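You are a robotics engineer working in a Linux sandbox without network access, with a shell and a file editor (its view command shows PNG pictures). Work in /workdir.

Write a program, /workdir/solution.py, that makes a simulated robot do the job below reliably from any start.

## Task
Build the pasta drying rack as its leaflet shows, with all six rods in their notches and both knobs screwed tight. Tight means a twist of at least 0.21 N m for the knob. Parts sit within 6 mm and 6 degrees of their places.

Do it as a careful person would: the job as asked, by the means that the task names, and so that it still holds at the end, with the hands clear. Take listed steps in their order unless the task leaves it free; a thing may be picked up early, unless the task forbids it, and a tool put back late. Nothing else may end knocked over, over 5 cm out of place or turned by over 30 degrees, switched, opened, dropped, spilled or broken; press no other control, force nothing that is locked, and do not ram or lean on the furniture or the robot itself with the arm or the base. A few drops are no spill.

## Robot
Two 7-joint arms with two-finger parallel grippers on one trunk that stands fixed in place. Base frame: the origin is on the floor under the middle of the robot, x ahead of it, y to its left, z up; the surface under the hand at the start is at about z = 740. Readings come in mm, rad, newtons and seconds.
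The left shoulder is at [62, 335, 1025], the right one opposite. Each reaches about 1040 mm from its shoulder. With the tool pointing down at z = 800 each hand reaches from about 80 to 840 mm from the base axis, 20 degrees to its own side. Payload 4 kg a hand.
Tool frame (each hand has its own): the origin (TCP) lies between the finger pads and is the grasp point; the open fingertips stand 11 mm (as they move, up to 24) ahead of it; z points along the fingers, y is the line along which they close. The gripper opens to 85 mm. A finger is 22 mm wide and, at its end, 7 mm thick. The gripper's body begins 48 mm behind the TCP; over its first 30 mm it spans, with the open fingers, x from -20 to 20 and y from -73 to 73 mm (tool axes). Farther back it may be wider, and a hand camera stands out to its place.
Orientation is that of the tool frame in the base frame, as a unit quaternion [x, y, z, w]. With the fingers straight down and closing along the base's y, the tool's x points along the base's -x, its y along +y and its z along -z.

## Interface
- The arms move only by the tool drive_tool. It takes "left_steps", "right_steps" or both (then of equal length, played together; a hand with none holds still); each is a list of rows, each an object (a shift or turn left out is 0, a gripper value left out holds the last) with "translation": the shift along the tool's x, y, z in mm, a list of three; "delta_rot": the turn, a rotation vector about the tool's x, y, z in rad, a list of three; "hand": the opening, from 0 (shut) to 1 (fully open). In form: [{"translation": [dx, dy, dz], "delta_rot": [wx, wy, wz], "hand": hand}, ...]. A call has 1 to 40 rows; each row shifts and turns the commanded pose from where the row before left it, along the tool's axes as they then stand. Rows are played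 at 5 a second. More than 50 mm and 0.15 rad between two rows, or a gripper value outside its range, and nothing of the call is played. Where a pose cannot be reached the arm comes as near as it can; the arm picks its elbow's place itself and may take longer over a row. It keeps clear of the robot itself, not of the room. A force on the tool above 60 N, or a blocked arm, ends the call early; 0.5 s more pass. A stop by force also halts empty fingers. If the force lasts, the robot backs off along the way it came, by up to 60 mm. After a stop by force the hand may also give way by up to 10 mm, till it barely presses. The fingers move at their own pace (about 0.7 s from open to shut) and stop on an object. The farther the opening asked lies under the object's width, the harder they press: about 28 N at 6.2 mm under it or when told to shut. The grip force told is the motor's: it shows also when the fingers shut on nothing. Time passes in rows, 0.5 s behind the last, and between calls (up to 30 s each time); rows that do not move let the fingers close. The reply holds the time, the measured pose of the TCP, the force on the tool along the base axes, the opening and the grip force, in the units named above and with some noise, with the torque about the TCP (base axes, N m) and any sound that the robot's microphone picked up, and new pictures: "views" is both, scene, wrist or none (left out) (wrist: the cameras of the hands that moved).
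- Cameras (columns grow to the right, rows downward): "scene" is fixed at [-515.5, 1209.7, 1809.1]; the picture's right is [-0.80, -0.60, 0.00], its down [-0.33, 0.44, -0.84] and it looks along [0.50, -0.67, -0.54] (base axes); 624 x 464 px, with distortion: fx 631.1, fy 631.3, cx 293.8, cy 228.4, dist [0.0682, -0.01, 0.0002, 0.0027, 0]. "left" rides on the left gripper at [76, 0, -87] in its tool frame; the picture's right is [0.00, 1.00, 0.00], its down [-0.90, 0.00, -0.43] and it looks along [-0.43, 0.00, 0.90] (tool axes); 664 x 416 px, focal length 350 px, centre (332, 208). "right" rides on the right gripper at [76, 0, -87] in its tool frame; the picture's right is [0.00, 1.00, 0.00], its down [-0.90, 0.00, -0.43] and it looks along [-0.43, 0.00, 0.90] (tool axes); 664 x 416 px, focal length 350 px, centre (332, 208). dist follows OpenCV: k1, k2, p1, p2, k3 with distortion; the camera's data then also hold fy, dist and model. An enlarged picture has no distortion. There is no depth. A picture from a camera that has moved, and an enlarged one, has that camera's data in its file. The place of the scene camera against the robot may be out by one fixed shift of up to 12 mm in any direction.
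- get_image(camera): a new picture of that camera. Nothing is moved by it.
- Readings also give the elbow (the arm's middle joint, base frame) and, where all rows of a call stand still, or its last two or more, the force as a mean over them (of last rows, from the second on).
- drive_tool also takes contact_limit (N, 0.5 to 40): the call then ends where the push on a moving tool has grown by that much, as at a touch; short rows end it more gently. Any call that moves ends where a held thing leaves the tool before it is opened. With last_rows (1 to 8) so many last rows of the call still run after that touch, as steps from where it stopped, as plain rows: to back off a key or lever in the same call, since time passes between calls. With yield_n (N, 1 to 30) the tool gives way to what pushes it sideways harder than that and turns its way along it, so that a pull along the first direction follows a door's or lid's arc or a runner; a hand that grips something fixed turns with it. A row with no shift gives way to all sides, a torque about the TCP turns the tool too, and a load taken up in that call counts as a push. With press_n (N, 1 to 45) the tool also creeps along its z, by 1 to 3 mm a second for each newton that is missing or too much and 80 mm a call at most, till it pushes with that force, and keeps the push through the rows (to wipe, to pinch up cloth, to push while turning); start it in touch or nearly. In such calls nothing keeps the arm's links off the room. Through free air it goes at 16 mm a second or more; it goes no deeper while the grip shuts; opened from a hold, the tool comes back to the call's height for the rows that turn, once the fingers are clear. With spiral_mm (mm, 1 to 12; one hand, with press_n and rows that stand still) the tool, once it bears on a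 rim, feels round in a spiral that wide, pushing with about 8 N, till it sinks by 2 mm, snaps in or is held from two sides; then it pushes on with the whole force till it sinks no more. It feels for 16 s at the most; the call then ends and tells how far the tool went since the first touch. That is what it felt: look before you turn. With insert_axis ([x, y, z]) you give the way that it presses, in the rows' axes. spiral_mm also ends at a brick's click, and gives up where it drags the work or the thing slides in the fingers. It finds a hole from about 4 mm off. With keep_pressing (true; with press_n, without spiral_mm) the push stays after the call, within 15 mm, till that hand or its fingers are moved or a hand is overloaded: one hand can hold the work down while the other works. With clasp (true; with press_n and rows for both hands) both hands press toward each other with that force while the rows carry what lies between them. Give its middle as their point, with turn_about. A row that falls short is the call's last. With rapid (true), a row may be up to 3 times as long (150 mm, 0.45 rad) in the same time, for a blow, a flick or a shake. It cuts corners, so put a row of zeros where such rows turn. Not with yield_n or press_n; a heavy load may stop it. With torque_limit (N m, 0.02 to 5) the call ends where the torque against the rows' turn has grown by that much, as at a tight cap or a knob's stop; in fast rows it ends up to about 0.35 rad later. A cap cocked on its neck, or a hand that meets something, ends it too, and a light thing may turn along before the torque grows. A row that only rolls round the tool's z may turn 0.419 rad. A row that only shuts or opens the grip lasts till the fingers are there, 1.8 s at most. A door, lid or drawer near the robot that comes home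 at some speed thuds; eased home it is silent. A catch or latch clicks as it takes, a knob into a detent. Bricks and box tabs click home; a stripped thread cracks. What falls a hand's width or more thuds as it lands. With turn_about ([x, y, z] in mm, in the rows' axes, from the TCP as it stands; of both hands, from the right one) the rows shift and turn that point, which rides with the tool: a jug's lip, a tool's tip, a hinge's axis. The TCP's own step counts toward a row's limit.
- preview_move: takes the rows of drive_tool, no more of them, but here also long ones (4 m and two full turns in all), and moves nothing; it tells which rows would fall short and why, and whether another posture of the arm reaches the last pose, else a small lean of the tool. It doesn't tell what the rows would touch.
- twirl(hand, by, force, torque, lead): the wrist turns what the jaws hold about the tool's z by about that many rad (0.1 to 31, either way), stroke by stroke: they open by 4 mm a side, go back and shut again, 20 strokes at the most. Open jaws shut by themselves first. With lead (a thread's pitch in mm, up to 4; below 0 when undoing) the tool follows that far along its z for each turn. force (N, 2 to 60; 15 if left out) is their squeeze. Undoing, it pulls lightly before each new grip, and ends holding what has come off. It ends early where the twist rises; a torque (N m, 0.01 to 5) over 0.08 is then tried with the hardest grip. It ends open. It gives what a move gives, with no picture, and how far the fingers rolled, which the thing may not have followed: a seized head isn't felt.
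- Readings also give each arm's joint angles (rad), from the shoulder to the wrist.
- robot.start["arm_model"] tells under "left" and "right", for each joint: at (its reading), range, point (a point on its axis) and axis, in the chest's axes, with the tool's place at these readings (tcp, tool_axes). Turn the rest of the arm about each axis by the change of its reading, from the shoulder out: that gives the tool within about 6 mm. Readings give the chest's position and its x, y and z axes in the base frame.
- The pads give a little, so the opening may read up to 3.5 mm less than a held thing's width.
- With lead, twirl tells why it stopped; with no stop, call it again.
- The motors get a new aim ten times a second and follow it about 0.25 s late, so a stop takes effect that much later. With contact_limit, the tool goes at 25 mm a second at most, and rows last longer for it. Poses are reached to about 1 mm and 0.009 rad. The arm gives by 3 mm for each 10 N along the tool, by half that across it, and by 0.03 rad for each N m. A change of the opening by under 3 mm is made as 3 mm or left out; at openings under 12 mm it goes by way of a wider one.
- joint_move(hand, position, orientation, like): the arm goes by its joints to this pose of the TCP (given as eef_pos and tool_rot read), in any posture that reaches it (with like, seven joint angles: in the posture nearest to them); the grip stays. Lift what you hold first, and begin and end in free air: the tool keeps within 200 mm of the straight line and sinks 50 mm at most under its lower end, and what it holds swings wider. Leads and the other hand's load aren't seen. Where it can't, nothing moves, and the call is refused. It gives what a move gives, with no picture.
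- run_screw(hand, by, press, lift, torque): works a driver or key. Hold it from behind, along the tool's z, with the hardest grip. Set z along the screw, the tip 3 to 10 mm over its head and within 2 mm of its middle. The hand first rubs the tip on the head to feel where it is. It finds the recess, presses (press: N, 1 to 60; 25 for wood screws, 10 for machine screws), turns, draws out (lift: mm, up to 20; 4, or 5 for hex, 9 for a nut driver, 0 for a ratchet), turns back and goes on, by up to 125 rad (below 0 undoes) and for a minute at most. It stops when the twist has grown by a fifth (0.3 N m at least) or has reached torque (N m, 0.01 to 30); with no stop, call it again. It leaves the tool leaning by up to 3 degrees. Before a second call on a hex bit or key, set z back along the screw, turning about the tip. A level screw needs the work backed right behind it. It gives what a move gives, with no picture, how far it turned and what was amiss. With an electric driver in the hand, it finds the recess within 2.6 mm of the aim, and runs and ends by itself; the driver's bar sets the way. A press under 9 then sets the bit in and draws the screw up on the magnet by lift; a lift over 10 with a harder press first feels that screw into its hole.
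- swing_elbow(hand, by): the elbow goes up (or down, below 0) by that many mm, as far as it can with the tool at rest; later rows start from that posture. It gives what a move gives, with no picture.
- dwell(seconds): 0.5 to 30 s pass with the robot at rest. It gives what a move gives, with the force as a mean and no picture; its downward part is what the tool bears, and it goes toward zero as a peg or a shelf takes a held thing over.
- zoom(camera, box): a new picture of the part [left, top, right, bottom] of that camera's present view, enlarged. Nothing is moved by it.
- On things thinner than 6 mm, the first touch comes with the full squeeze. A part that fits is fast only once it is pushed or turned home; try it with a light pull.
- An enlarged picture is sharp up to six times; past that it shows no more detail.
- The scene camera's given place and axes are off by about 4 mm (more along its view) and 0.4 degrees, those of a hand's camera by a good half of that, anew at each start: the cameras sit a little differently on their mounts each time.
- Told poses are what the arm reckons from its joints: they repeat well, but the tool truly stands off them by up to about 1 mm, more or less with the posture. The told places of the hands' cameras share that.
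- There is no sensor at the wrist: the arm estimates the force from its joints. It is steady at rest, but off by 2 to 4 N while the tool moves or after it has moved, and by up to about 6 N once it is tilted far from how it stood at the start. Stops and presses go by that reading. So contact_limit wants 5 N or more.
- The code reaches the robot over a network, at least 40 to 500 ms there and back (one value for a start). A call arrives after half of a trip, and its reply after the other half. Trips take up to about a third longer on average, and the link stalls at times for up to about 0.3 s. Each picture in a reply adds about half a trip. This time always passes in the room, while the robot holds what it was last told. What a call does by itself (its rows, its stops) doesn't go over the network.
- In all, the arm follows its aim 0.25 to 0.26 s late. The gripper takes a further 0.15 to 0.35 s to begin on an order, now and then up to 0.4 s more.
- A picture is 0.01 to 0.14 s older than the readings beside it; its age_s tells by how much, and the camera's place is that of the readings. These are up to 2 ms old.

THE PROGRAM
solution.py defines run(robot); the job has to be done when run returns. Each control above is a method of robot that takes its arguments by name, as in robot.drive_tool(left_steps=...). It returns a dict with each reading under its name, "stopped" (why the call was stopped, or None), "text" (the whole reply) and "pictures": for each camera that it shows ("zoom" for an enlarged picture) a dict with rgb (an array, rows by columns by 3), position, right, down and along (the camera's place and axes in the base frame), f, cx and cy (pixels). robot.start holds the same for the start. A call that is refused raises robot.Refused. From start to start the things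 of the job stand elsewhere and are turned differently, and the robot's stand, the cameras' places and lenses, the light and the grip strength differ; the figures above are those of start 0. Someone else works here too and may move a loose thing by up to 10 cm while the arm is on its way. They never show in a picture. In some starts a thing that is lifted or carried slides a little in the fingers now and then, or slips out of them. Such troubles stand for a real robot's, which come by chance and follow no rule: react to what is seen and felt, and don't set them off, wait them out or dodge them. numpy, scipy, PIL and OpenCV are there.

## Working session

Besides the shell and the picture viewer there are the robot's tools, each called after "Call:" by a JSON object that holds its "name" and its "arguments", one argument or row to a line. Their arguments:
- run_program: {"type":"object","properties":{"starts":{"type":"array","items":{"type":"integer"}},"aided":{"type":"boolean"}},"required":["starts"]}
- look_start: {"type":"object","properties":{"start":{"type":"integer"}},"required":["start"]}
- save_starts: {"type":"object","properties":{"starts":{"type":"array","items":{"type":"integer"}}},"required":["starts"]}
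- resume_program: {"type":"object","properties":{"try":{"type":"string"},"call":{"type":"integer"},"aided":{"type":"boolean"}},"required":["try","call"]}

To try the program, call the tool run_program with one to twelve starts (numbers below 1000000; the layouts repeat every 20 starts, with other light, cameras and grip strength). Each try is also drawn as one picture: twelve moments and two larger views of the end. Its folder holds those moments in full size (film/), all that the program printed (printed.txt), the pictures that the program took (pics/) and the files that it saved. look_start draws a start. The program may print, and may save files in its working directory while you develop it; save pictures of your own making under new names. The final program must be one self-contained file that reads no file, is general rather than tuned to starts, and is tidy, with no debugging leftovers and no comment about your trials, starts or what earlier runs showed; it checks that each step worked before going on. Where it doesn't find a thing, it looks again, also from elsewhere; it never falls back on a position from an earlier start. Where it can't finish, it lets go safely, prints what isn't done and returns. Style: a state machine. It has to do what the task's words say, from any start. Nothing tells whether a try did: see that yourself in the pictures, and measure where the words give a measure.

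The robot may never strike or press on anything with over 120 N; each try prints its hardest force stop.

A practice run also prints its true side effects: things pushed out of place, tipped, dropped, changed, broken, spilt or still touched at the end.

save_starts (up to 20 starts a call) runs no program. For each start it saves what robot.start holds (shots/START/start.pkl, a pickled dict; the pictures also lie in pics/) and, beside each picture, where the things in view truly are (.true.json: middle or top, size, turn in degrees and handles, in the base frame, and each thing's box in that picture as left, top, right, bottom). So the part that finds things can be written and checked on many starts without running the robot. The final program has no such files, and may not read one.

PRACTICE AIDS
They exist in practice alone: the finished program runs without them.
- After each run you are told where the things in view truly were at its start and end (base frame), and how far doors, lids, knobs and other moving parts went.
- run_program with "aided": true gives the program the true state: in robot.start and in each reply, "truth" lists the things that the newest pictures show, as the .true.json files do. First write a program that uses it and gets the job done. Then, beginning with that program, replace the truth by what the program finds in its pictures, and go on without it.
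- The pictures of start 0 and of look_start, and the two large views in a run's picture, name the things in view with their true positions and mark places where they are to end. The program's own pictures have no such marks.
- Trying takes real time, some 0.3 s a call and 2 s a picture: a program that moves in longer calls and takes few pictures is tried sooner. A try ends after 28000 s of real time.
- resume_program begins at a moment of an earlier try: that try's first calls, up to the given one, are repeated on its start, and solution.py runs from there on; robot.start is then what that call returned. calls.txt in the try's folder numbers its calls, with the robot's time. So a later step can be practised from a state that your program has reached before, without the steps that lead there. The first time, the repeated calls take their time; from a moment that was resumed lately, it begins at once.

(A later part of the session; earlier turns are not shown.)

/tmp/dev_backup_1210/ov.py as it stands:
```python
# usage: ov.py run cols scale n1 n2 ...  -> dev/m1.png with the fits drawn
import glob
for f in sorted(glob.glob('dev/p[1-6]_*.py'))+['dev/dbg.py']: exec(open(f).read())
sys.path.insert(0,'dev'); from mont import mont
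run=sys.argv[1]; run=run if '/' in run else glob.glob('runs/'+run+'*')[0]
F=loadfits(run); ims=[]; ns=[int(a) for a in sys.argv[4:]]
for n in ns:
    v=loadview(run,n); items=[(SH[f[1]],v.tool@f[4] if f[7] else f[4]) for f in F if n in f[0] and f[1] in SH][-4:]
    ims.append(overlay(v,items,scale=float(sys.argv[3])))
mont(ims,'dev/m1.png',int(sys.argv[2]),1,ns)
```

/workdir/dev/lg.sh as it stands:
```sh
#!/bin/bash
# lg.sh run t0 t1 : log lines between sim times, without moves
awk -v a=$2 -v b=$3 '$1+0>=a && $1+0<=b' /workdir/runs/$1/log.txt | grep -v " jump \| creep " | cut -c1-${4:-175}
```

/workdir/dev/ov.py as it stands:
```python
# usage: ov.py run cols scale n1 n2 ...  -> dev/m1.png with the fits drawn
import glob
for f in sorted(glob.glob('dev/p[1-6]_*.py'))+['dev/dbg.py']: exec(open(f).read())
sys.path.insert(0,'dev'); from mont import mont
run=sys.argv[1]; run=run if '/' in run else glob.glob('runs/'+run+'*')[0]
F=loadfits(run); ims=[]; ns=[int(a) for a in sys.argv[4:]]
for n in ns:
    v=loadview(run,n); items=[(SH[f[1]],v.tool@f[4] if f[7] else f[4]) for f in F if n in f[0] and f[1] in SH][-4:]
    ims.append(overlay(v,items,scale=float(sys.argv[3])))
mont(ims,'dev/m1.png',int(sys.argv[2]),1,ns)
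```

```bash
cd /workdir; dev/lg.sh 021_start60 130 880 | grep "STATE approach\|##\|FOUND\|board\|      [rk]" | cut -c1-170; echo; dev/lg.sh 021_start65 1030 1320 | grep "STATE\|##\|FOUND\|board\|      [rk]\|keeper" | cut -c1-170
```

```text
 147.6 FOUND 59s 0 built; 0 trays; base [402.9, 39.3, 794.3] [13.9, 0.2, 0.1]
 147.6       rod [267.3, -245.6, 762.9] [177.4, -3.8, 90.3] err 1
 147.6       rod [304.5, -247.1, 763.3] [177.2, -2.2, 90.0] err 1
 147.6       rod [341.6, -249.1, 763.5] [177.3, 0.3, 89.9] err 1
 147.6       rod [415.6, -252.2, 765.7] [177.5, 12.6, 89.5] err 2
 147.6       rod [378.6, -250.6, 765.0] [177.5, -0.2, 89.4] err 1
 147.6       rod [452.6, -254.2, 765.5] [177.7, -5.4, 89.7] err 2
 147.6       keeper strip [541.7, -258.9, 762.9] [-2.4, -1.0, 0.8] err 1
 147.6       keeper strip [496.6, -256.8, 762.5] [-2.3, -0.8, 0.7] err 1
 147.6       knob [246.0, 215.5, 760.0] [0.0, 0.0, 0.0] err 8
 147.6       knob [264.5, 429.5, 760.0] [0.0, 0.0, 0.0] err 2
 147.6    best board [1, 2, 3, 4, 5, 6, 7] [401.3, -251.9, 749.1] [-2.6, -0.4, 0.5] d [-5.98 -1.15 -0.88 0.52 -0.41 0.42] sup 0.57 len 5291
 147.6    best board [1, 2, 3, 4, 5, 6, 7] [411.2, 354.3, 749.8] [-0.1, 0.2, -0.4] d [-4.83 -1.65 -0.23 -0.38 0.18 -0.05] sup 0.55 len 8784
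 147.6 STATE approach call 64 post left tilt 40/49 [444.9, 254.5, 764.8] [89.9, -0.0, 90.2] -> [514.8, 66.8, 870.0] [13.9, 0.2, 0.1]
 253.6 ## misfit check post [1.4 0.6] [513.7  65.5 869.7] ([515.0, 67.0, 870.0], 14.0, 0)
 253.6 STATE approach call 115 post left tilt 44/45 [445.7, 316.7, 764.0] [90.0, -0.3, 89.9] -> [290.6, 12.0, 869.8] [-166.2, -0.1, -0.0]
 347.4 ## misfit check post [1.7 1. ] [291.9   5.9 869.9] ([292.0, 8.0, 870.0], -165.0, 0)
 347.4 STATE approach call 175 notched arm left tilt 0/0 [434.1, 462.2, 761.0] [70.8, -0.2, 0.2] -> [515.1, 65.1, 948.2] [-165.5, -0.1, -0.1]
 432.0 ## misfit check notched arm [0.1 0.5] [514.2  65.3 948.4] ([514.0, 65.0, 949.0], -166.0, 0)
 432.0 STATE approach call 240 notched arm left tilt 0/0 [448.4, 383.8, 760.2] [-90.2, -0.9, -0.1] -> [292.1, 9.5, 948.9] [14.5, 0.1, 0.1]
 495.8 ## misfit check notched arm [0.5 0.7] [290.7   8.1 948.5] ([292.0, 8.0, 949.0], 14.0, 0)
 495.8 STATE approach call 290 rod left tilt 0/0 [415.6, -252.2, 765.7] [177.6, 0.0, 89.5] -> [395.7, 67.2, 953.5] [104.5, -0.1, 90.1]
 563.2 ## misfit check rod [1.2 0.2] [396.7  63.7 953.3] ([396.0, 64.0, 953.0], -166.0, 11)
 563.2 STATE approach call 344 rod right tilt 0/0 [452.3, -254.3, 764.8] [177.4, -0.0, 89.9] -> [410.1, 12.3, 952.9] [104.5, -0.1, 90.1]
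 631.3 ## misfit check rod [0.2 0.2] [410.4   9.8 953.8] ([410.0, 10.0, 953.0], -165.0, 11)
 631.3 STATE approach call 400 rod left tilt 0/0 [267.3, -245.6, 762.9] [177.4, 0.0, 90.3] -> [388.2, 100.2, 953.6] [-75.5, 0.1, 89.9]
 701.6 ## misfit check rod [3.  0.3] [389.1  97.4 952.8] ([388.0, 97.0, 953.0], 14.0, 11)
 701.6 ## CHOOSE: no rod can be gripped so that it reaches its place
 776.5 FOUND 43s 7 built; 2 trays; base [401.5, 36.7, 794.1] [14.4, -0.0, -0.2]
 776.5       knob [246.0, 215.5, 760.0] [0.0, 0.0, 0.0] err 8
 776.5       knob [264.5, 429.5, 760.0] [0.0, 0.0, 0.0] err 2
 776.5       rod [340.8, -248.2, 766.2] [177.3, 0.1, 90.0] err 2
 776.5       rod [377.8, -250.1, 765.7] [177.3, -0.0, 90.1] err 2
 776.5       rod [303.9, -246.8, 766.3] [177.2, -0.8, 89.5] err 2
 776.5       keeper strip [495.6, -256.1, 763.6] [-2.7, -6.9, 0.3] err 1
 776.5       keeper strip [540.3, -258.0, 764.6] [-2.6, -1.7, 0.2] err 2
 776.5    best board [80, 81, 82, 83, 84, 85, 86, 87, 88] [410.9, 354.7, 749.6] [-0.0, 0.3, -0.4] d [-5.10 -1.29 -0.38 -0.35 0.31 -0.05] sup 0.57 len 13292
 776.5    best board [80, 81, 82, 83, 84, 85, 86, 87, 88] [407.1, -252.3, 749.0] [-2.7, -0.1, 0.4] d [1.85 -1.17 -0.97 0.38 -0.14 0.30] sup 0.65 len 8058
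 869.5 ## CHOOSE: no rod can be gripped so that it reaches its place

1030.5    fit keeper* [122] [0.8, -0.1, 16.6] [89.9, -0.2, 179.6] d [-0.08 -0.17 -0.24 -0.20 -0.00 0.06] sup 0.91 len 225
1030.5    fit keeper* [122] [0.2, -0.1, 17.3] [89.9, -0.2, 179.1] d [-0.08 -0.76 -0.96 -0.66 -0.00 0.05] sup 0.94 len 225
1030.5    fit keeper* [122] [0.1, -0.1, 17.4] [89.9, -0.2, 179.1] d [-0.08 -0.83 -1.05 -0.66 -0.00 0.05] sup 0.94 len 225
1035.1 STATE check call 667
1039.5    best keeper [123, 124] [555.1, 158.4, 964.5] [-162.6, -0.8, 0.1] d [-0.14 0.43 -0.49 0.51 -0.92 0.55] sup 0.94 len 964
1039.5    best keeper [123, 124] [555.2, 158.4, 964.5] [-162.6, -0.5, 0.1] d [-0.03 -0.02 -0.04 -0.00 -0.48 0.00] sup 0.94 len 964
1039.5 ## misfit check keeper strip [0.4 0.7] [555.2 158.4 964.5] ([555.0, 159.0, 965.0], 17.0, 0)
1039.5 STATE choose call 672
1039.5 STATE approach call 672 keeper strip right tilt 1/0 [585.6, -159.6, 762.5] [2.6, 1.3, 0.1] -> [334.6, 91.9, 964.7] [17.0, -0.0, 0.1]
1056.2    best keeper [125, 126] [585.4, -160.3, 763.0] [2.5, -0.4, -0.2] d [-0.22 -0.77 0.47 -0.25 -1.63 -0.07] sup 0.97 len 959
1056.2    best keeper [125, 126] [585.4, -160.4, 763.0] [2.5, -0.1, -0.2] d [-0.02 -0.01 -0.02 -0.00 -0.15 0.00] sup 0.97 len 959
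1056.2 STATE pick call 682
1074.9    fit keeper* [127] [1.0, 0.1, 22.0] [90.0, -0.2, -179.7] d [0.13 0.07 -0.05 -0.01 0.01 -0.07] sup 0.91 len 234
1074.9    fit keeper* [127] [0.9, 0.1, 22.1] [90.0, -0.2, -179.4] d [0.13 -0.01 -0.21 0.30 0.01 -0.02] sup 0.90 len 233
1074.9    fit keeper* [127] [1.3, 0.1, 21.6] [90.0, -0.2, -179.5] d [0.05 0.34 0.29 0.22 0.01 -0.07] sup 0.87 len 233
1074.9 STATE align call 697
1077.1 ## ALIGN: the keeper strip slipped out of the right hand
1077.1 STATE recover call 698
1079.6 STATE survey call 700
1147.9    best keeper [128, 129, 130, 131, 132, 133, 134, 135, 136] [555.1, 158.8, 964.2] [-162.6, -1.2, -0.1] d [0.94 -1.23 -0.49 -0.33 -0.49 0.24] sup 0.77 len 1754
1147.9    best keeper [128, 129, 130, 131, 132, 133, 134, 135, 136] [555.1, 158.7, 964.3] [-162.6, -0.9, -0.2] d [0.00 0.03 0.04 -0.04 -0.91 0.02] sup 0.77 len 1807
1147.9    best keeper [128, 129, 130, 131, 132, 133, 134, 135, 136] [334.9, 91.4, 956.7] [16.2, -2.6, 3.4] d [0.21 -0.12 -9.63 3.38 -2.79 -0.59] sup 0.42 len 1835
1147.9    best keeper [128, 129, 130, 131, 132, 133, 134, 135, 136] [333.8, 91.4, 952.9] [16.6, -0.5, 1.0] d [-1.05 0.10 -3.74 -2.41 -0.48 0.25] sup 0.51 len 1342
1147.9 FOUND 33s 11 built; 2 trays; base [445.1, 125.5, 794.5] [16.9, 0.2, 0.1]
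1147.9       knob [288.9, 299.5, 761.5] [0.0, 0.0, 0.0] err 8
1147.9       knob [365.1, 522.4, 761.5] [0.0, 0.0, 0.0] err 2
1147.9       keeper strip [592.8, -157.7, 761.8] [2.9, -2.0, -0.1] err 1
1147.9    best board [128, 129, 130, 131, 132, 133, 134, 135, 136] [452.8, -165.1, 748.7] [2.4, 0.0, 0.2] d [2.97 -0.32 -1.35 0.20 0.05 -0.59] sup 0.61 len 8559
1147.9    best board [128, 129, 130, 131, 132, 133, 134, 135, 136] [468.4, 405.5, 749.0] [0.2, 0.2, -0.2] d [0.42 -0.50 -1.02 -0.17 0.16 0.20] sup 0.53 len 10783
1147.9 STATE choose call 736
1147.9 ## CHOOSE: no keeper strip can be gripped so that it reaches its place
1147.9 STATE recover call 736
1180.8 STATE survey call 738
1251.8    best keeper [137, 138, 139, 140, 141, 142, 143, 144, 145] [554.9, 158.7, 964.9] [-162.7, -1.1, -0.0] d [0.46 -1.07 0.38 -0.34 -0.58 0.08] sup 0.76 len 2824
1251.8    best keeper [137, 138, 139, 140, 141, 142, 143, 144, 145] [554.9, 158.7, 965.0] [-162.7, -0.8, -0.0] d [-0.00 -0.01 0.07 0.01 -0.79 -0.00] sup 0.76 len 2828
1251.8    best keeper [137, 138, 139, 140, 141, 142, 143, 144, 145] [591.9, -157.5, 762.6] [2.8, -0.7, -0.1] d [-0.87 0.26 0.76 -0.01 1.35 -0.11] sup 0.64 len 4406
1251.8    best keeper [137, 138, 139, 140, 141, 142, 143, 144, 145] [591.8, -157.5, 762.6] [2.8, -0.2, -0.1] d [-0.02 -0.01 -0.02 -0.01 -0.16 -0.00] sup 0.64 len 4405
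1251.8    best keeper [137, 138, 139, 140, 141, 142, 143, 144, 145] [334.6, 91.4, 955.6] [16.7, -3.8, 0.3] d [0.46 0.21 -9.96 0.33 -3.84 -0.20] sup 0.50 len 1325
1251.8    best keeper [137, 138, 139, 140, 141, 142, 143, 144, 145] [334.2, 91.0, 954.8] [16.4, 0.0, 0.6] d [-0.48 -0.28 -0.85 0.32 0.00 -0.32] sup 0.49 len 1161
1251.8 FOUND 40s 11 built; 2 trays; base [445.0, 125.1, 794.1] [16.9, 0.0, -0.0]
1251.8       knob [288.9, 299.5, 761.5] [0.0, 0.0, 0.0] err 8
1251.8       knob [365.1, 522.4, 761.5] [0.0, 0.0, 0.0] err 2
1251.8       keeper strip [591.8, -157.5, 762.6] [2.8, -0.2, -0.1] err 1
1251.8    best board [137, 138, 139, 140, 141, 142, 143, 144, 145] [446.0, -165.3, 749.4] [2.6, -0.3, 0.4] d [-3.87 -0.11 -0.57 0.41 -0.28 -0.44] sup 0.57 len 10751
1251.8    best board [137, 138, 139, 140, 141, 142, 143, 144, 145] [468.1, 405.5, 748.5] [0.2, -0.3, -0.3] d [0.06 -0.53 -1.54 -0.35 -0.30 0.15] sup 0.62 len 10741
1251.8 STATE choose call 774
1307.3    best keeper [146, 147, 148] [591.5, -158.1, 763.9] [2.8, -0.8, 0.0] d [-0.41 -0.54 1.39 0.14 -0.62 -0.01] sup 0.88 len 2021
1307.3    best keeper [146, 147, 148] [591.4, -158.1, 764.0] [2.8, -0.5, 0.0] d [-0.02 0.00 0.02 -0.01 -0.49 -0.01] sup 0.89 len 2022
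1307.3 ## CHOOSE: no keeper strip can be gripped so that it reaches its place
1307.3 STATE recover call 787
```

```bash
cd /workdir; dev/lg.sh 021_start63 430 1520 | grep "STATE approach\|##\|FOUND\|board\|      [rk]\|guarded\|fit arm" | cut -c1-150
```

```text
 449.5   guarded left left [ 0.4 -0.2 -0. ] F [-0.3  1.5  0.1]
 465.1    fit arm [56] [447.7, 27.1, 948.8] [96.0, -0.2, -0.2] d [0.00 0.00 0.00 0.00 0.00 0.00] sup 0.00 len 0
 465.1    fit arm [56] [424.4, 256.2, 949.6] [-83.9, 0.3, 0.2] d [0.03 0.87 0.16 -0.04 0.13 0.04] sup 0.85 len 872
 468.1    fit arm [56, 57] [448.6, 26.5, 949.9] [95.9, -0.4, 0.0] d [-0.75 0.05 0.97 0.17 -0.19 -0.05] sup 0.87 len 899
 468.1    fit arm [56, 57] [424.5, 256.2, 949.7] [-83.9, 0.4, 0.2] d [-0.69 0.07 -0.85 0.01 0.11 -0.01] sup 0.85 len 872
 480.1   guarded left left [0.9 0.2 0.7] F [-0.2  0.2  3.9]
 487.7    fit arm [59, 60] [448.8, 26.7, 950.1] [96.0, -0.4, -0.0] d [0.26 -0.25 0.17 -0.03 0.01 0.02] sup 0.84 len 864
 487.7    fit arm [59, 60] [423.4, 256.8, 949.8] [-84.2, 0.5, 0.2] d [-0.43 -1.23 -0.07 0.01 0.13 -0.31] sup 0.70 len 269
 487.7 ## misfit check rod [0.6 0.3] [464.5 144.3 954.9] ([464.0, 146.0, 953.0], -84.0, 11)
 487.7 STATE approach call 329 rod left tilt 0/0 [308.9, -162.0, 770.6] [178.5, -0.0, 89.3] -> [409.9, 138.5, 954.7] [6.0, 0.1, 90.1]
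 504.7   guarded left left [0.2 0.3 0.3] F [0.1 0.7 1.2]
 526.1    fit arm [65] [448.0, 28.2, 949.8] [95.9, -0.1, -0.0] d [1.55 0.60 -0.28 -0.01 0.29 -0.04] sup 0.84 len 895
 526.1    fit arm [65] [422.7, 258.2, 949.5] [-84.2, 0.5, 0.2] d [0.00 0.00 0.00 0.00 0.00 0.00] sup 0.00 len 0
 529.1    fit arm [65, 66] [448.0, 28.2, 949.8] [95.9, 0.1, -0.0] d [-0.03 -0.00 -0.02 -0.00 0.23 -0.00] sup 0.85 len 895
 529.1    fit arm [65, 66] [423.7, 257.9, 949.9] [-83.8, 0.4, 0.1] d [0.37 1.02 0.40 -0.10 -0.06 0.43] sup 0.86 len 782
 541.0   guarded left left [ 0.  -0.1 -0. ] F [0.5 1.5 1. ]
 554.1   guarded left left [ 0.8  0.3 -0.2] F [-0.7  1.8  0.2]
 561.7    fit arm [69, 70] [448.5, 27.7, 949.9] [96.0, 0.4, -0.1] d [-0.52 -0.42 0.10 -0.05 0.25 0.06] sup 0.71 len 446
 561.7    fit arm [69, 70] [423.6, 257.7, 949.7] [-83.8, 0.3, 0.0] d [-0.26 -0.55 -0.30 -0.08 -0.12 0.02] sup 0.78 len 639
 561.7 ## misfit check rod [1.1 0.2] [408.6 138.8 955.3] ([408.0, 138.0, 953.0], 96.0, 11)
 561.7 STATE approach call 397 rod left tilt 0/0 [271.4, -162.2, 763.4] [179.1, 0.0, 90.9] -> [499.2, 148.8, 954.4] [6.0, 0.1, 90.1]
 584.0   guarded left left [-0.3 -0.3  0.7] F [-0.6 -0.1  1.8]
 606.1    fit arm [75] [447.8, 28.0, 949.7] [95.9, 0.4, 0.1] d [0.34 0.65 -0.23 0.16 0.07 -0.10] sup 0.82 len 828
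 606.1    fit arm [75] [422.9, 257.9, 949.5] [-83.8, 0.3, 0.0] d [0.00 0.00 0.00 0.00 0.00 0.00] sup 0.00 len 0
 609.1    fit arm [75, 76] [447.9, 27.9, 949.6] [95.8, 0.5, 0.2] d [-0.06 -0.03 -0.09 0.09 0.05 -0.05] sup 0.82 len 832
 609.1    fit arm [75, 76] [423.6, 257.4, 950.1] [-83.9, -0.0, 0.1] d [0.59 0.57 0.69 0.04 -0.34 -0.14] sup 0.85 len 710
 621.0   guarded left left [ 0.9 -0.2  0.9] F [0.9 0.4 4.7]
 629.4    fit arm [78, 79] [447.0, 27.0, 949.6] [95.8, 0.6, 0.1] d [-0.80 0.90 -0.03 -0.03 0.13 -0.05] sup 0.73 len 333
 629.4    fit arm [78, 79] [423.8, 257.2, 949.9] [-83.8, -0.1, -0.0] d [-0.65 1.09 -0.22 -0.07 -0.03 0.10] sup 0.82 len 517
 629.4 ## misfit check rod [1.4 0.9] [497.5 148.9 953.3] ([498.0, 148.0, 953.0], 96.0, 11)
 629.4 STATE approach call 452 rod right tilt 0/0 [456.4, -165.4, 766.2] [179.2, 0.0, 89.8] -> [374.4, 135.3, 954.2] [-174.0, -0.1, 89.9]
 649.9   guarded right left [-0.1  0.2 -0.4] F [-2.4 -1.   1.5]
 666.1    fit arm [84] [448.2, 27.2, 950.2] [95.8, 0.7, 0.1] d [0.00 -1.18 0.63 -0.03 0.07 0.00] sup 0.80 len 726
 666.1    fit arm [84] [425.0, 257.4, 950.5] [-83.8, -0.1, -0.0] d [0.00 0.00 0.00 0.00 0.00 0.00] sup 0.00 len 0
 669.1    fit arm [84, 85] [448.2, 27.2, 950.3] [95.8, 0.7, 0.1] d [0.06 0.04 0.09 0.02 0.05 -0.01] sup 0.80 len 721
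 669.1    fit arm [84, 85] [424.0, 256.8, 950.2] [-84.1, -0.3, -0.1] d [0.53 -0.95 -0.40 -0.13 -0.22 -0.25] sup 0.93 len 726
 678.0   guarded right left [-0.2 -0.3  0.8] F [ 0.8 -0.3  3.8]
 691.1   guarded right left [-0.2  0.2  6.9] F [-1.6  0.6  2.7]
 704.2   guarded right left [-0.4  0.9  7. ] F [-1.4 -0.3  1.5]
 717.3   guarded right left [-0.   0.8 10. ] F [-2.3 -0.9  2.6]
 730.1   guarded right left [-0.4  0.2  9.3] F [-1.7  1.1  0.3]
 739.6    fit arm [92] [448.6, 27.0, 950.4] [95.8, 0.8, 0.1] d [-0.33 -0.42 0.11 -0.00 0.09 -0.03] sup 0.79 len 715
 739.6    fit arm [92] [424.5, 256.5, 950.3] [-84.1, -0.3, -0.1] d [0.00 0.00 0.00 0.00 0.00 0.00] sup 0.00 len 0
 742.7    fit arm [92, 93] [448.6, 27.0, 950.4] [95.8, 0.9, 0.1] d [0.00 0.01 0.02 0.00 0.08 -0.00] sup 0.79 len 712
 742.7    fit arm [92, 93] [424.6, 257.3, 950.5] [-84.4, -0.4, -0.2] d [-0.81 0.16 0.21 -0.02 -0.09 -0.37] sup 0.91 len 674
 754.9   guarded right left [-0.3  1.2  7.2] F [-2.3 -2.1  2.2]
 764.8   guarded right left [-0.7  0.6  9.8] F [-1.4 -0.2  1.7]
 777.3   guarded right left [ 0.1  0.9 10.2] F [-2.4 -0.9  3.1]
 790.4   guarded right left [-1.   0.4 10.1] F [-2.6 -0.2  2.6]
 803.2   guarded right left [-0.1  0.4  9.8] F [-1.1 -0.8  1.4]
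 816.0   guarded right left [-0.5  0.2 15.9] F [-0.7  0.6  2.1]
 829.0   guarded right left [-0.5 -0.1  9.4] F [-1.1 -0.6  2.1]
 842.1   guarded right left [-0.2  1.2  9.3] F [-1.4 -1.2  1.3]
 855.0   guarded right left [-0.8  0.9  9.1] F [-1.3  0.2  1.2]
 868.0   guarded right left [-0.7  0.1  7. ] F [-1.7  0.4  2.4]
 881.4   guarded right left [-0.7  0.1  6.4] F [-2.3 -0.6  1.2]
 885.1 ## INSERT: the rod doesn't go in
 902.5   guarded right left [-0.2 -0.9  1.6] F [-2.1 -0.3  1.8]
 966.0 FOUND 46s 7 built; 2 trays; base [436.6, 142.7, 794.5] [96.1, 0.1, -0.1]
 966.0       knob [518.5, 600.5, 761.5] [0.0, 0.0, 0.0] err 7
 966.0       knob [283.1, 340.4, 761.5] [0.0, 0.0, 0.0] err 2
 966.0       keeper strip [502.0, -165.7, 763.2] [-0.9, -13.3, 0.8] err 1
 966.0       rod [383.4, -162.6, 765.7] [179.2, -1.7, 90.9] err 2
 966.0       rod [447.2, -162.6, 767.8] [179.0, 14.8, 90.0] err 11
 966.0       rod [346.0, -162.6, 764.7] [179.4, -1.8, 90.8] err 1
 966.0       keeper strip [545.9, -166.1, 764.5] [-1.0, -1.2, -0.0] err 2
 966.0    best board [106, 107, 108, 109, 110, 111, 112, 113, 114] [419.2, 455.6, 749.6] [0.1, 0.0, -0.1] d [-2.80 -0.37 -0.43 -0.09 0.03 0.06] sup 0.
 966.0    best board [106, 107, 108, 109, 110, 111, 112, 113, 114] [406.3, -163.5, 750.5] [-1.0, -0.1, -0.1] d [-4.58 -0.93 0.51 -0.07 -0.08 0.48] sup
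 966.0 STATE approach call 775 rod right tilt 0/0 [447.2, -162.6, 767.8] [179.0, 0.0, 90.0] -> [374.6, 136.4, 954.4] [6.1, -0.1, 89.9]
1019.7   guarded right left [-0.6  0.3 -0.1] F [-1.2 -0.1  1.3]
1043.0    fit arm [119] [448.7, 26.9, 950.3] [96.0, 1.1, 0.1] d [-1.44 -1.17 0.01 0.15 -0.00 0.10] sup 0.80 len 704
1043.0    fit arm [119] [424.3, 257.3, 949.8] [-84.3, -0.5, 0.0] d [0.00 0.00 0.00 -0.00 -0.00 -0.00] sup 0.00 len 0
1046.0    fit arm [119, 120] [448.7, 27.0, 950.4] [95.9, 1.1, 0.2] d [0.05 -0.03 0.02 0.05 0.00 -0.03] sup 0.78 len 718
1046.0    fit arm [119, 120] [424.6, 257.2, 950.1] [-84.4, -0.5, -0.2] d [0.16 0.29 0.30 -0.17 0.06 -0.02] sup 0.92 len 710
1058.5   guarded right left [-0.4  0.1  5.6] F [-2.4  0.8  1.8]
1066.2    fit arm [122, 123] [449.0, 25.9, 950.6] [96.1, 1.1, 0.1] d [-1.13 -0.13 0.25 -0.01 0.02 0.19] sup 0.83 len 140
1066.2    fit arm [122, 123] [424.5, 257.4, 949.9] [-84.2, -0.5, -0.1] d [-0.21 -0.12 -0.13 0.04 0.00 0.14] sup 0.83 len 844
1066.2 ## misfit check rod [5.2 1.1] [374.7 139.2 959.4] ([376.0, 139.0, 961.0], -84.0, 14)
1084.9 ## misfit choose rod [8.9 3.1] [376.5 128.5 959.7] ([376.0, 128.0, 960.0], 96.0, 12)
1084.9 STATE approach call 842 rod left tilt 0/0 [381.7, -164.2, 766.5] [178.9, 0.0, 89.8] -> [375.8, 135.3, 954.3] [-173.9, 0.1, 90.1]
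1104.7   guarded left left [-0.6 -0.4 -0.3] F [0.2 1.3 0.2]
1121.3    fit arm [131] [448.6, 27.2, 950.2] [95.9, 1.1, 0.2] d [0.00 0.00 0.00 0.00 -0.00 0.00] sup 0.00 len 0
1121.3    fit arm [131] [424.7, 256.9, 949.8] [-84.1, -0.2, 0.1] d [0.48 0.22 -0.20 0.19 0.28 0.15] sup 0.82 len 803
1124.3    fit arm [131, 132] [449.2, 26.4, 950.1] [96.3, 0.6, 0.2] d [-0.36 -0.28 0.04 0.00 -0.50 0.38] sup 0.88 len 691
1124.3    fit arm [131, 132] [424.7, 257.0, 949.7] [-84.1, 0.0, 0.1] d [-0.42 -0.29 -0.09 0.06 0.20 -0.03] sup 0.83 len 778
1135.7   guarded left left [-0.8 -1.2 17.3] F [0.  2.3 2.7]
1147.9   guarded left left [ 0.2 -0.8 17.4] F [-2.   2.5  2.8]
1159.9   guarded left left [ 0.  -0.6 17.5] F [-2.   2.1  2.8]
1171.9   guarded left left [ 0.5 -0.1 17.4] F [-1.1  1.7  1.6]
1181.1   guarded left left [-0.3 -0.5 17.2] F [-1.8  0.3  2.9]
1190.5    fit arm [139] [449.2, 26.4, 950.1] [96.3, 0.6, 0.2] d [0.00 0.00 0.00 -0.00 -0.00 0.00] sup 0.00 len 0
1190.5    fit arm [139] [424.8, 257.2, 949.6] [-83.9, 0.2, 0.1] d [-0.18 0.07 -0.16 -0.04 0.19 0.15] sup 0.83 len 769
1193.5    fit arm [139, 140] [449.4, 26.9, 950.2] [96.5, 0.2, 0.1] d [0.28 -0.20 0.30 -0.05 -0.40 0.24] sup 0.87 len 697
1193.5    fit arm [139, 140] [424.8, 257.2, 949.6] [-83.9, 0.3, 0.1] d [0.30 -0.19 -0.25 -0.03 0.16 0.02] sup 0.83 len 772
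1204.8   guarded left left [-0.2 -1.  18.2] F [-0.5  1.7  2.9]
1216.8   guarded left left [-0.3 -1.  17.9] F [-1.5  1.4  3.7]
1228.9   guarded left left [ 0.1 -0.3 18.9] F [-1.7 -0.4  3.4]
1241.2   guarded left left [-0.2 -0.9 18.5] F [-0.4  0.4  2.8]
1253.2   guarded left left [-0.4 -1.  18.8] F [-0.4  0.7  3.7]
1265.5   guarded left left [-0.  -0.5 13. ] F [-1.5  1.7  3.5]
1278.4   guarded left left [-0.3 -0.6 13.4] F [-0.8  2.6  1.9]
1290.7   guarded left left [-0.5 -0.8 13.7] F [-0.5  1.   1. ]
1296.4   guarded left left [ 0.  -0.2 18.7] F [-2.4  1.5  3.2]
1308.6   guarded left left [-1.  -0.7 18.1] F [-0.3  0.4  3. ]
1321.0   guarded left left [ 0.5  0.1 12.6] F [0.3 1.3 3. ]
1324.5 ## INSERT: the rod doesn't go in
1339.4   guarded left left [ 0.  0. 17.] F [0.3 1.7 1.5]
1340.6   guarded left left [ 0.1 -0.1 16.9] F [-0.5  1.8  1.8]
1341.8   guarded left left [ 0.2 -0.3 16.8] F [-0.7  2.1  2.2]
1407.8 FOUND 55s 7 built; 2 trays; base [436.9, 142.3, 794.9] [96.1, 0.2, -0.0]
1407.8       knob [518.5, 600.5, 761.5] [0.0, 0.0, 0.0] err 7
1407.8       knob [283.1, 340.4, 761.5] [0.0, 0.0, 0.0] err 2
1407.8       rod [402.9, -163.0, 765.7] [179.1, -6.2, 90.3] err 2
1407.8       rod [383.4, -158.4, 767.7] [179.0, -4.1, 90.2] err 4
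1407.8       rod [347.1, -160.5, 773.6] [178.5, -2.9, 88.7] err 10
1407.8       keeper strip [500.6, -165.1, 764.8] [-0.9, -1.3, -0.1] err 2
1407.8       keeper strip [546.0, -165.4, 765.9] [-1.0, -10.3, -0.3] err 3
1407.8    best board [153, 154, 155, 156, 157, 158, 159, 160, 161] [418.6, 455.3, 749.1] [0.1, -0.3, -0.3] d [-3.39 -0.66 -0.86 -0.31 -0.32 0.06] sup 
1407.8    best board [153, 154, 155, 156, 157, 158, 159, 160, 161] [411.8, -164.0, 750.7] [-1.0, 0.0, 0.1] d [-2.23 0.04 0.74 0.11 0.01 -1.00] sup 0.5
1407.8 STATE approach call 1165 rod left tilt 1/0 [347.1, -160.5, 773.6] [178.5, -0.0, 88.7] -> [375.1, 136.1, 954.8] [6.1, -0.0, 89.8]
1458.2   guarded left left [-0.  -0.3  0.7] F [1.  0.5 1.1]
1482.2    fit arm [166] [448.9, 28.4, 950.0] [96.7, 0.4, 0.2] d [0.22 -0.88 -0.85 -0.03 0.12 0.09] sup 0.79 len 802
1482.2    fit arm [166] [424.0, 258.7, 949.0] [-83.8, 0.3, -0.0] d [0.00 0.00 0.00 0.00 -0.00 0.00] sup 0.00 len 0
1485.2    fit arm [166, 167] [449.0, 28.3, 949.9] [96.8, 0.5, 0.1] d [-0.09 -0.04 -0.13 -0.05 0.09 0.03] sup 0.81 len 796
1485.2    fit arm [166, 167] [424.3, 258.3, 949.5] [-84.2, 0.0, -0.2] d [0.29 0.29 0.69 -0.16 -0.23 -0.36] sup 0.90 len 699
1497.2   guarded left left [-0.1  1.   0.7] F [-1.4  0.6  2.8]
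1504.8    fit arm [169, 170] [448.7, 28.0, 950.1] [96.5, 0.5, -0.0] d [-0.28 0.33 0.20 -0.14 0.05 -0.23] sup 0.82 len 187
1504.8    fit arm [169, 170] [424.4, 258.3, 950.0] [-84.4, -0.0, -0.1] d [-0.22 0.44 0.24 0.10 -0.06 -0.17] sup 0.85 len 832
1504.8 ## misfit check rod [1.4 0.1] [374.9 138.  955.1] ([375.0, 137.0, 953.0], 96.0, 11)
1504.8 ## CHOOSE: no rod can be gripped so that it reaches its place
```

```bash
cd /workdir; dev/lg.sh 021_start63 629 770 | cut -c1-170; python3 dev/ov.py 021_start63 2 1 84 85 86 87
```

```text
 629.4    best rod [78, 79] [497.5, 148.9, 953.3] [5.9, -0.3, 89.2] d [-0.80 -0.56 -0.21 -0.70 0.06 0.27] sup 0.87 len 651
 629.4    fit arm [78, 79] [447.0, 27.0, 949.6] [95.8, 0.6, 0.1] d [-0.80 0.90 -0.03 -0.03 0.13 -0.05] sup 0.73 len 333
 629.4    fit arm [78, 79] [423.8, 257.2, 949.9] [-83.8, -0.1, -0.0] d [-0.65 1.09 -0.22 -0.07 -0.03 0.10] sup 0.82 len 517
 629.4 ## misfit check rod [1.4 0.9] [497.5 148.9 953.3] ([498.0, 148.0, 953.0], 96.0, 11)
 629.4 STATE choose call 452
 629.4 STATE approach call 452 rod right tilt 0/0 [456.4, -165.4, 766.2] [179.2, 0.0, 89.8] -> [374.4, 135.3, 954.2] [-174.0, -0.1, 89.9]
 643.1    best rod [80, 81] [456.5, -164.3, 765.9] [179.1, 5.6, 90.4] d [-0.08 -0.23 1.13 0.59 -0.09 -5.55] sup 0.75 len 666
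 643.1    best rod [80, 81] [382.4, -162.9, 765.8] [178.9, -0.0, 90.0] d [0.48 1.26 0.78 -0.04 -0.14 0.01] sup 0.86 len 691
 643.1    best keeper [80, 81] [500.4, -165.4, 764.7] [-1.0, 2.5, -0.1] d [0.12 -0.16 -0.71 0.01 2.10 0.17] sup 0.97 len 949
 643.1    best keeper [80, 81] [500.4, -165.4, 764.7] [-1.0, 1.5, -0.1] d [0.02 0.00 0.01 -0.01 1.52 -0.00] sup 0.97 len 946
 643.1 STATE pick call 462
 648.1   descended [[0.49, 0.02, 0.47]] dt 2.8
 649.9   guarded right left [-0.1  0.2 -0.4] F [-2.4 -1.   1.5]
 656.1    fit rod* [82] [-0.1, 0.3, 13.0] [-89.9, -0.0, -89.6] d [-0.28 -0.04 -0.00 0.02 -0.03 -0.00] sup 0.95 len 147
 656.1    fit rod* [82] [-0.1, 0.3, 13.5] [-89.9, -0.0, -89.6] d [-0.28 -0.56 -0.00 0.06 -0.02 -0.00] sup 0.96 len 147
 656.1    fit rod* [82] [-0.1, 0.3, 14.5] [-89.9, -0.0, -90.4] d [-0.28 -1.53 0.00 -0.81 -0.03 -0.00] sup 0.93 len 150
 656.1 STATE align call 473
 662.4    fit rod* [83] [-0.0, 0.4, 12.9] [-90.0, -0.0, -89.7] d [-0.08 0.05 0.00 -0.06 0.09 -0.00] sup 0.90 len 150
 662.4    fit rod* [83] [-0.0, 0.4, 12.6] [-90.0, -0.0, -90.3] d [-0.08 0.40 0.00 -0.75 0.09 -0.00] sup 0.90 len 150
 662.4    fit rod* [83] [-0.1, 0.4, 13.1] [-90.0, -0.0, -91.2] d [-0.08 -0.15 0.00 -1.57 0.10 -0.00] sup 0.90 len 149
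 666.1    fit rod* [84] [-0.0, 0.4, 12.9] [-90.1, -0.0, -89.7] d [-0.01 0.06 0.00 -0.06 0.05 -0.00] sup 0.94 len 150
 666.1    fit rod* [84] [-0.0, 0.4, 12.5] [-90.1, -0.0, -90.5] d [-0.02 0.48 0.00 -0.87 0.06 -0.00] sup 0.95 len 149
 666.1    fit rod* [84] [-0.1, 0.4, 12.9] [-90.1, -0.0, -91.3] d [-0.01 0.03 -0.00 -1.64 0.06 0.00] sup 0.95 len 149
 666.1    fit arm [84] [448.2, 27.2, 950.2] [95.8, 0.7, 0.1] d [0.00 -1.18 0.63 -0.03 0.07 0.00] sup 0.80 len 726
 666.1    fit arm [84] [425.0, 257.4, 950.5] [-83.8, -0.1, -0.0] d [0.00 0.00 0.00 0.00 0.00 0.00] sup 0.00 len 0
 669.1    fit rod* [85] [-0.0, 0.2, 12.8] [-90.0, -0.0, -89.8] d [0.13 0.08 -0.00 -0.07 -0.09 -0.00] sup 0.89 len 147
 669.1    fit rod* [85] [-0.0, 0.2, 11.9] [-90.0, -0.0, -90.4] d [0.14 1.00 -0.00 -0.66 -0.09 0.00] sup 0.90 len 146
 669.1    fit rod* [85] [-0.0, 0.2, 10.9] [-90.0, -0.0, -89.7] d [0.15 1.94 -0.00 -0.02 -0.10 0.00] sup 0.90 len 147
 669.1    fit arm [84, 85] [448.2, 27.2, 950.3] [95.8, 0.7, 0.1] d [0.06 0.04 0.09 0.02 0.05 -0.01] sup 0.80 len 721
 669.1    fit arm [84, 85] [424.0, 256.8, 950.2] [-84.1, -0.3, -0.1] d [0.53 -0.95 -0.40 -0.13 -0.22 -0.25] sup 0.93 len 726
 670.5 STATE insert call 485
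 676.0   descended [[0.08, -0.16, -0.45], [0.15, -0.16, -1.57]] dt 5.5
 678.0   guarded right left [-0.2 -0.3  0.8] F [ 0.8 -0.3  3.8]
 679.1    fit rod* [86] [-0.0, 0.3, 12.8] [-90.0, -0.0, -89.8] d [-0.10 0.04 0.00 -0.05 0.06 -0.00] sup 0.81 len 150
 679.1    fit rod* [86] [-0.0, -0.1, 9.1] [-90.0, -0.0, -92.3] d [0.32 3.69 0.01 -2.52 0.03 0.00] sup 0.87 len 132
 679.1    fit rod* [86] [-0.0, -0.1, 6.2] [-90.1, -0.0, -92.4] d [0.38 6.63 -0.01 -2.58 0.09 0.00] sup 0.90 len 132
 689.0   descended [[0.4, -0.39, 0.71], [0.75, -0.36, -0.44]] dt 8.9
 691.1    STOP right stopped in row 7 (right hand): the force on the tool changed by as much as was asked; the commanded pose now lies on the row's line, as far along as 
 691.1   guarded right left [-0.2  0.2  6.9] F [-1.6  0.6  2.7]
 692.2    fit rod* [87] [-0.0, -0.2, 6.1] [-90.0, 0.0, -92.4] d [0.10 0.08 0.00 -0.07 -0.05 0.00] sup 0.92 len 132
 692.2    fit rod* [87] [-0.1, -0.2, 5.1] [-90.0, -0.0, -93.0] d [0.10 1.09 -0.00 -0.60 -0.03 0.00] sup 0.93 len 131
 692.2    fit rod* [87] [-0.1, -0.2, 4.4] [-90.0, -0.0, -92.5] d [0.10 1.79 -0.00 -0.16 -0.03 0.00] sup 0.94 len 131
 702.0   descended [[0.04, 0.27, -0.37], [0.59, 0.32, 0.6]] dt 8.6
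 704.2    STOP right stopped in row 7 (right hand): the force on the tool changed by as much as was asked; the commanded pose now lies on the row's line, as far along as 
 704.2   guarded right left [-0.4  0.9  7. ] F [-1.4 -0.3  1.5]
 705.3    fit rod* [88] [-0.0, -0.3, 5.9] [-90.0, 0.0, -92.6] d [0.05 0.16 -0.00 -0.14 0.00 0.00] sup 0.84 len 132
 705.3    fit rod* [88] [-0.1, -0.4, 4.0] [-90.0, 0.0, -94.1] d [0.11 2.10 0.00 -1.64 0.01 0.00] sup 0.91 len 130
 705.3    fit rod* [88] [-0.1, -0.3, 3.5] [-90.1, -0.0, -94.6] d [0.11 2.63 0.00 -2.20 0.05 0.00] sup 0.92 len 130
 715.3   descended [[0.65, 0.36, 0.68], [-1.13, 0.16, -0.14]] dt 8.9
 717.3    STOP right stopped in row 7 (right hand): the force on the tool changed by as much as was asked; the commanded pose now lies on the row's line, as far along as 
 717.3   guarded right left [-0.   0.8 10. ] F [-2.3 -0.9  2.6]
 718.4    fit rod* [89] [-0.2, -0.4, 3.3] [-90.1, -0.0, -94.8] d [0.07 0.13 -0.00 -0.11 0.08 0.00] sup 0.87 len 129
 718.4    fit rod* [89] [-0.2, -0.5, 2.2] [-90.1, -0.0, -95.8] d [0.11 1.31 0.00 -1.16 0.07 0.00] sup 0.90 len 128
 718.4    fit rod* [89] [-0.3, -0.4, 2.1] [-90.2, -0.0, -96.4] d [0.10 1.36 -0.01 -1.79 0.10 0.00] sup 0.90 len 127
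 728.1   descended [[-0.79, 0.12, -0.91], [-0.44, 0.16, -0.12]] dt 8.7
 730.1    STOP right stopped in row 7 (right hand): the force on the tool changed by as much as was asked; the commanded pose now lies on the row's line, as far along as 
 730.1   guarded right left [-0.4  0.2  9.3] F [-1.7  1.1  0.3]
 731.2    fit rod* [90] [-0.2, -0.1, 3.4] [-90.2, -0.0, -94.8] d [-0.29 -0.03 -0.00 0.00 0.06 -0.00] sup 0.86 len 129
 731.2    fit rod* [90] [0.0, -0.1, 5.5] [-89.8, 0.0, -92.2] d [-0.27 -2.14 -0.01 2.57 -0.30 -0.00] sup 0.93 len 131
 731.2    fit rod* [90] [-0.0, -0.2, 4.7] [-89.8, 0.0, -90.4] d [-0.26 -1.34 -0.00 4.33 -0.32 -0.00] sup 0.94 len 133
 733.8 STATE align call 557
 735.9    fit rod* [91] [-0.0, 0.1, 4.8] [-89.8, 0.0, -90.3] d [-0.24 -0.13 -0.00 0.10 0.01 0.00] sup 0.77 len 133
 735.9    fit rod* [91] [-0.0, 0.1, 6.6] [-89.8, 0.0, -89.7] d [-0.28 -1.91 0.00 0.72 -0.01 -0.00] sup 0.82 len 143
 735.9    fit rod* [91] [-0.0, 0.1, 9.3] [-89.8, 0.0, -92.0] d [-0.31 -4.62 0.01 -1.54 0.02 -0.00] sup 0.82 len 143
 739.6    fit rod* [92] [-0.0, 0.1, 4.9] [-89.8, 0.0, -90.2] d [0.03 -0.11 0.00 0.09 -0.03 0.00] sup 0.88 len 133
 739.6    fit rod* [92] [-0.0, 0.1, 6.5] [-89.9, 0.0, -89.9] d [-0.06 -1.72 -0.00 0.39 0.03 0.00] sup 0.90 len 143
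 739.6    fit rod* [92] [0.0, 0.2, 10.4] [-89.9, 0.0, -93.3] d [-0.15 -5.56 0.02 -3.01 0.11 -0.00] sup 0.91 len 144
 739.6    fit arm [92] [448.6, 27.0, 950.4] [95.8, 0.8, 0.1] d [-0.33 -0.42 0.11 -0.00 0.09 -0.03] sup 0.79 len 715
 739.6    fit arm [92] [424.5, 256.5, 950.3] [-84.1, -0.3, -0.1] d [0.00 0.00 0.00 0.00 0.00 0.00] sup 0.00 len 0
 742.7    fit rod* [93] [-0.0, -0.0, 5.0] [-89.7, 0.0, -90.2] d [0.09 -0.09 -0.00 0.07 -0.07 0.00] sup 0.88 len 133
 742.7    fit rod* [93] [-0.0, 0.0, 6.3] [-89.8, 0.0, -89.7] d [0.01 -1.43 -0.00 0.50 -0.03 0.00] sup 0.91 len 143
 742.7    fit rod* [93] [-0.0, 0.1, 8.6] [-89.8, 0.0, -91.6] d [-0.03 -3.66 0.00 -1.38 0.00 -0.00] sup 0.92 len 142
 742.7    fit arm [92, 93] [448.6, 27.0, 950.4] [95.8, 0.9, 0.1] d [0.00 0.01 0.02 0.00 0.08 -0.00] sup 0.79 len 712
 742.7    fit arm [92, 93] [424.6, 257.3, 950.5] [-84.4, -0.4, -0.2] d [-0.81 0.16 0.21 -0.02 -0.09 -0.37] sup 0.91 len 674
 744.1 STATE insert call 568
 752.7   descended [[-0.14, -0.12, 0.19], [0.69, -0.03, -1.09]] dt 8.6
 754.9    STOP right stopped in row 7 (right hand): the force on the tool changed by as much as was asked; the commanded pose now lies on the row's line, as far along as 
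 754.9   guarded right left [-0.3  1.2  7.2] F [-2.3 -2.1  2.2]
 756.0    fit rod* [94] [-0.0, -0.2, 4.8] [-89.9, 0.0, -90.3] d [0.20 0.15 0.00 -0.15 0.21 0.00] sup 0.73 len 133
 756.0    fit rod* [94] [-0.0, -0.5, 2.3] [-89.9, 0.0, -92.4] d [0.42 2.69 0.01 -2.28 0.13 0.00] sup 0.90 len 131
 756.0    fit rod* [94] [0.0, 0.9, 20.6] [-89.0, -0.1, -77.9] d [-0.95 -15.61 0.01 12.23 -0.69 -0.00] sup 0.80 len 193
 763.0   descended [[-0.22, 0.28, 0.23], [0.14, 0.32, -0.32]] dt 6.0
 764.8    STOP right stopped in row 6 (right hand): the force on the tool changed by as much as was asked; the commanded pose now lies on the row's line, as far along as 
 764.8   guarded right left [-0.7  0.6  9.8] F [-1.4 -0.2  1.7]
 765.9    fit rod* [95] [-0.0, -0.5, 2.2] [-89.9, 0.0, -92.5] d [0.07 0.11 -0.00 -0.10 0.08 0.00] sup 0.88 len 131
 765.9    fit rod* [95] [-0.1, -0.5, 1.1] [-90.0, 0.0, -93.5] d [0.09 1.25 0.00 -1.07 0.10 0.00] sup 0.90 len 130
 765.9    fit rod* [95] [-0.1, -0.5, 1.3] [-90.0, 0.0, -94.6] d [0.06 1.05 -0.01 -2.16 0.15 0.00] sup 0.89 len 129
```

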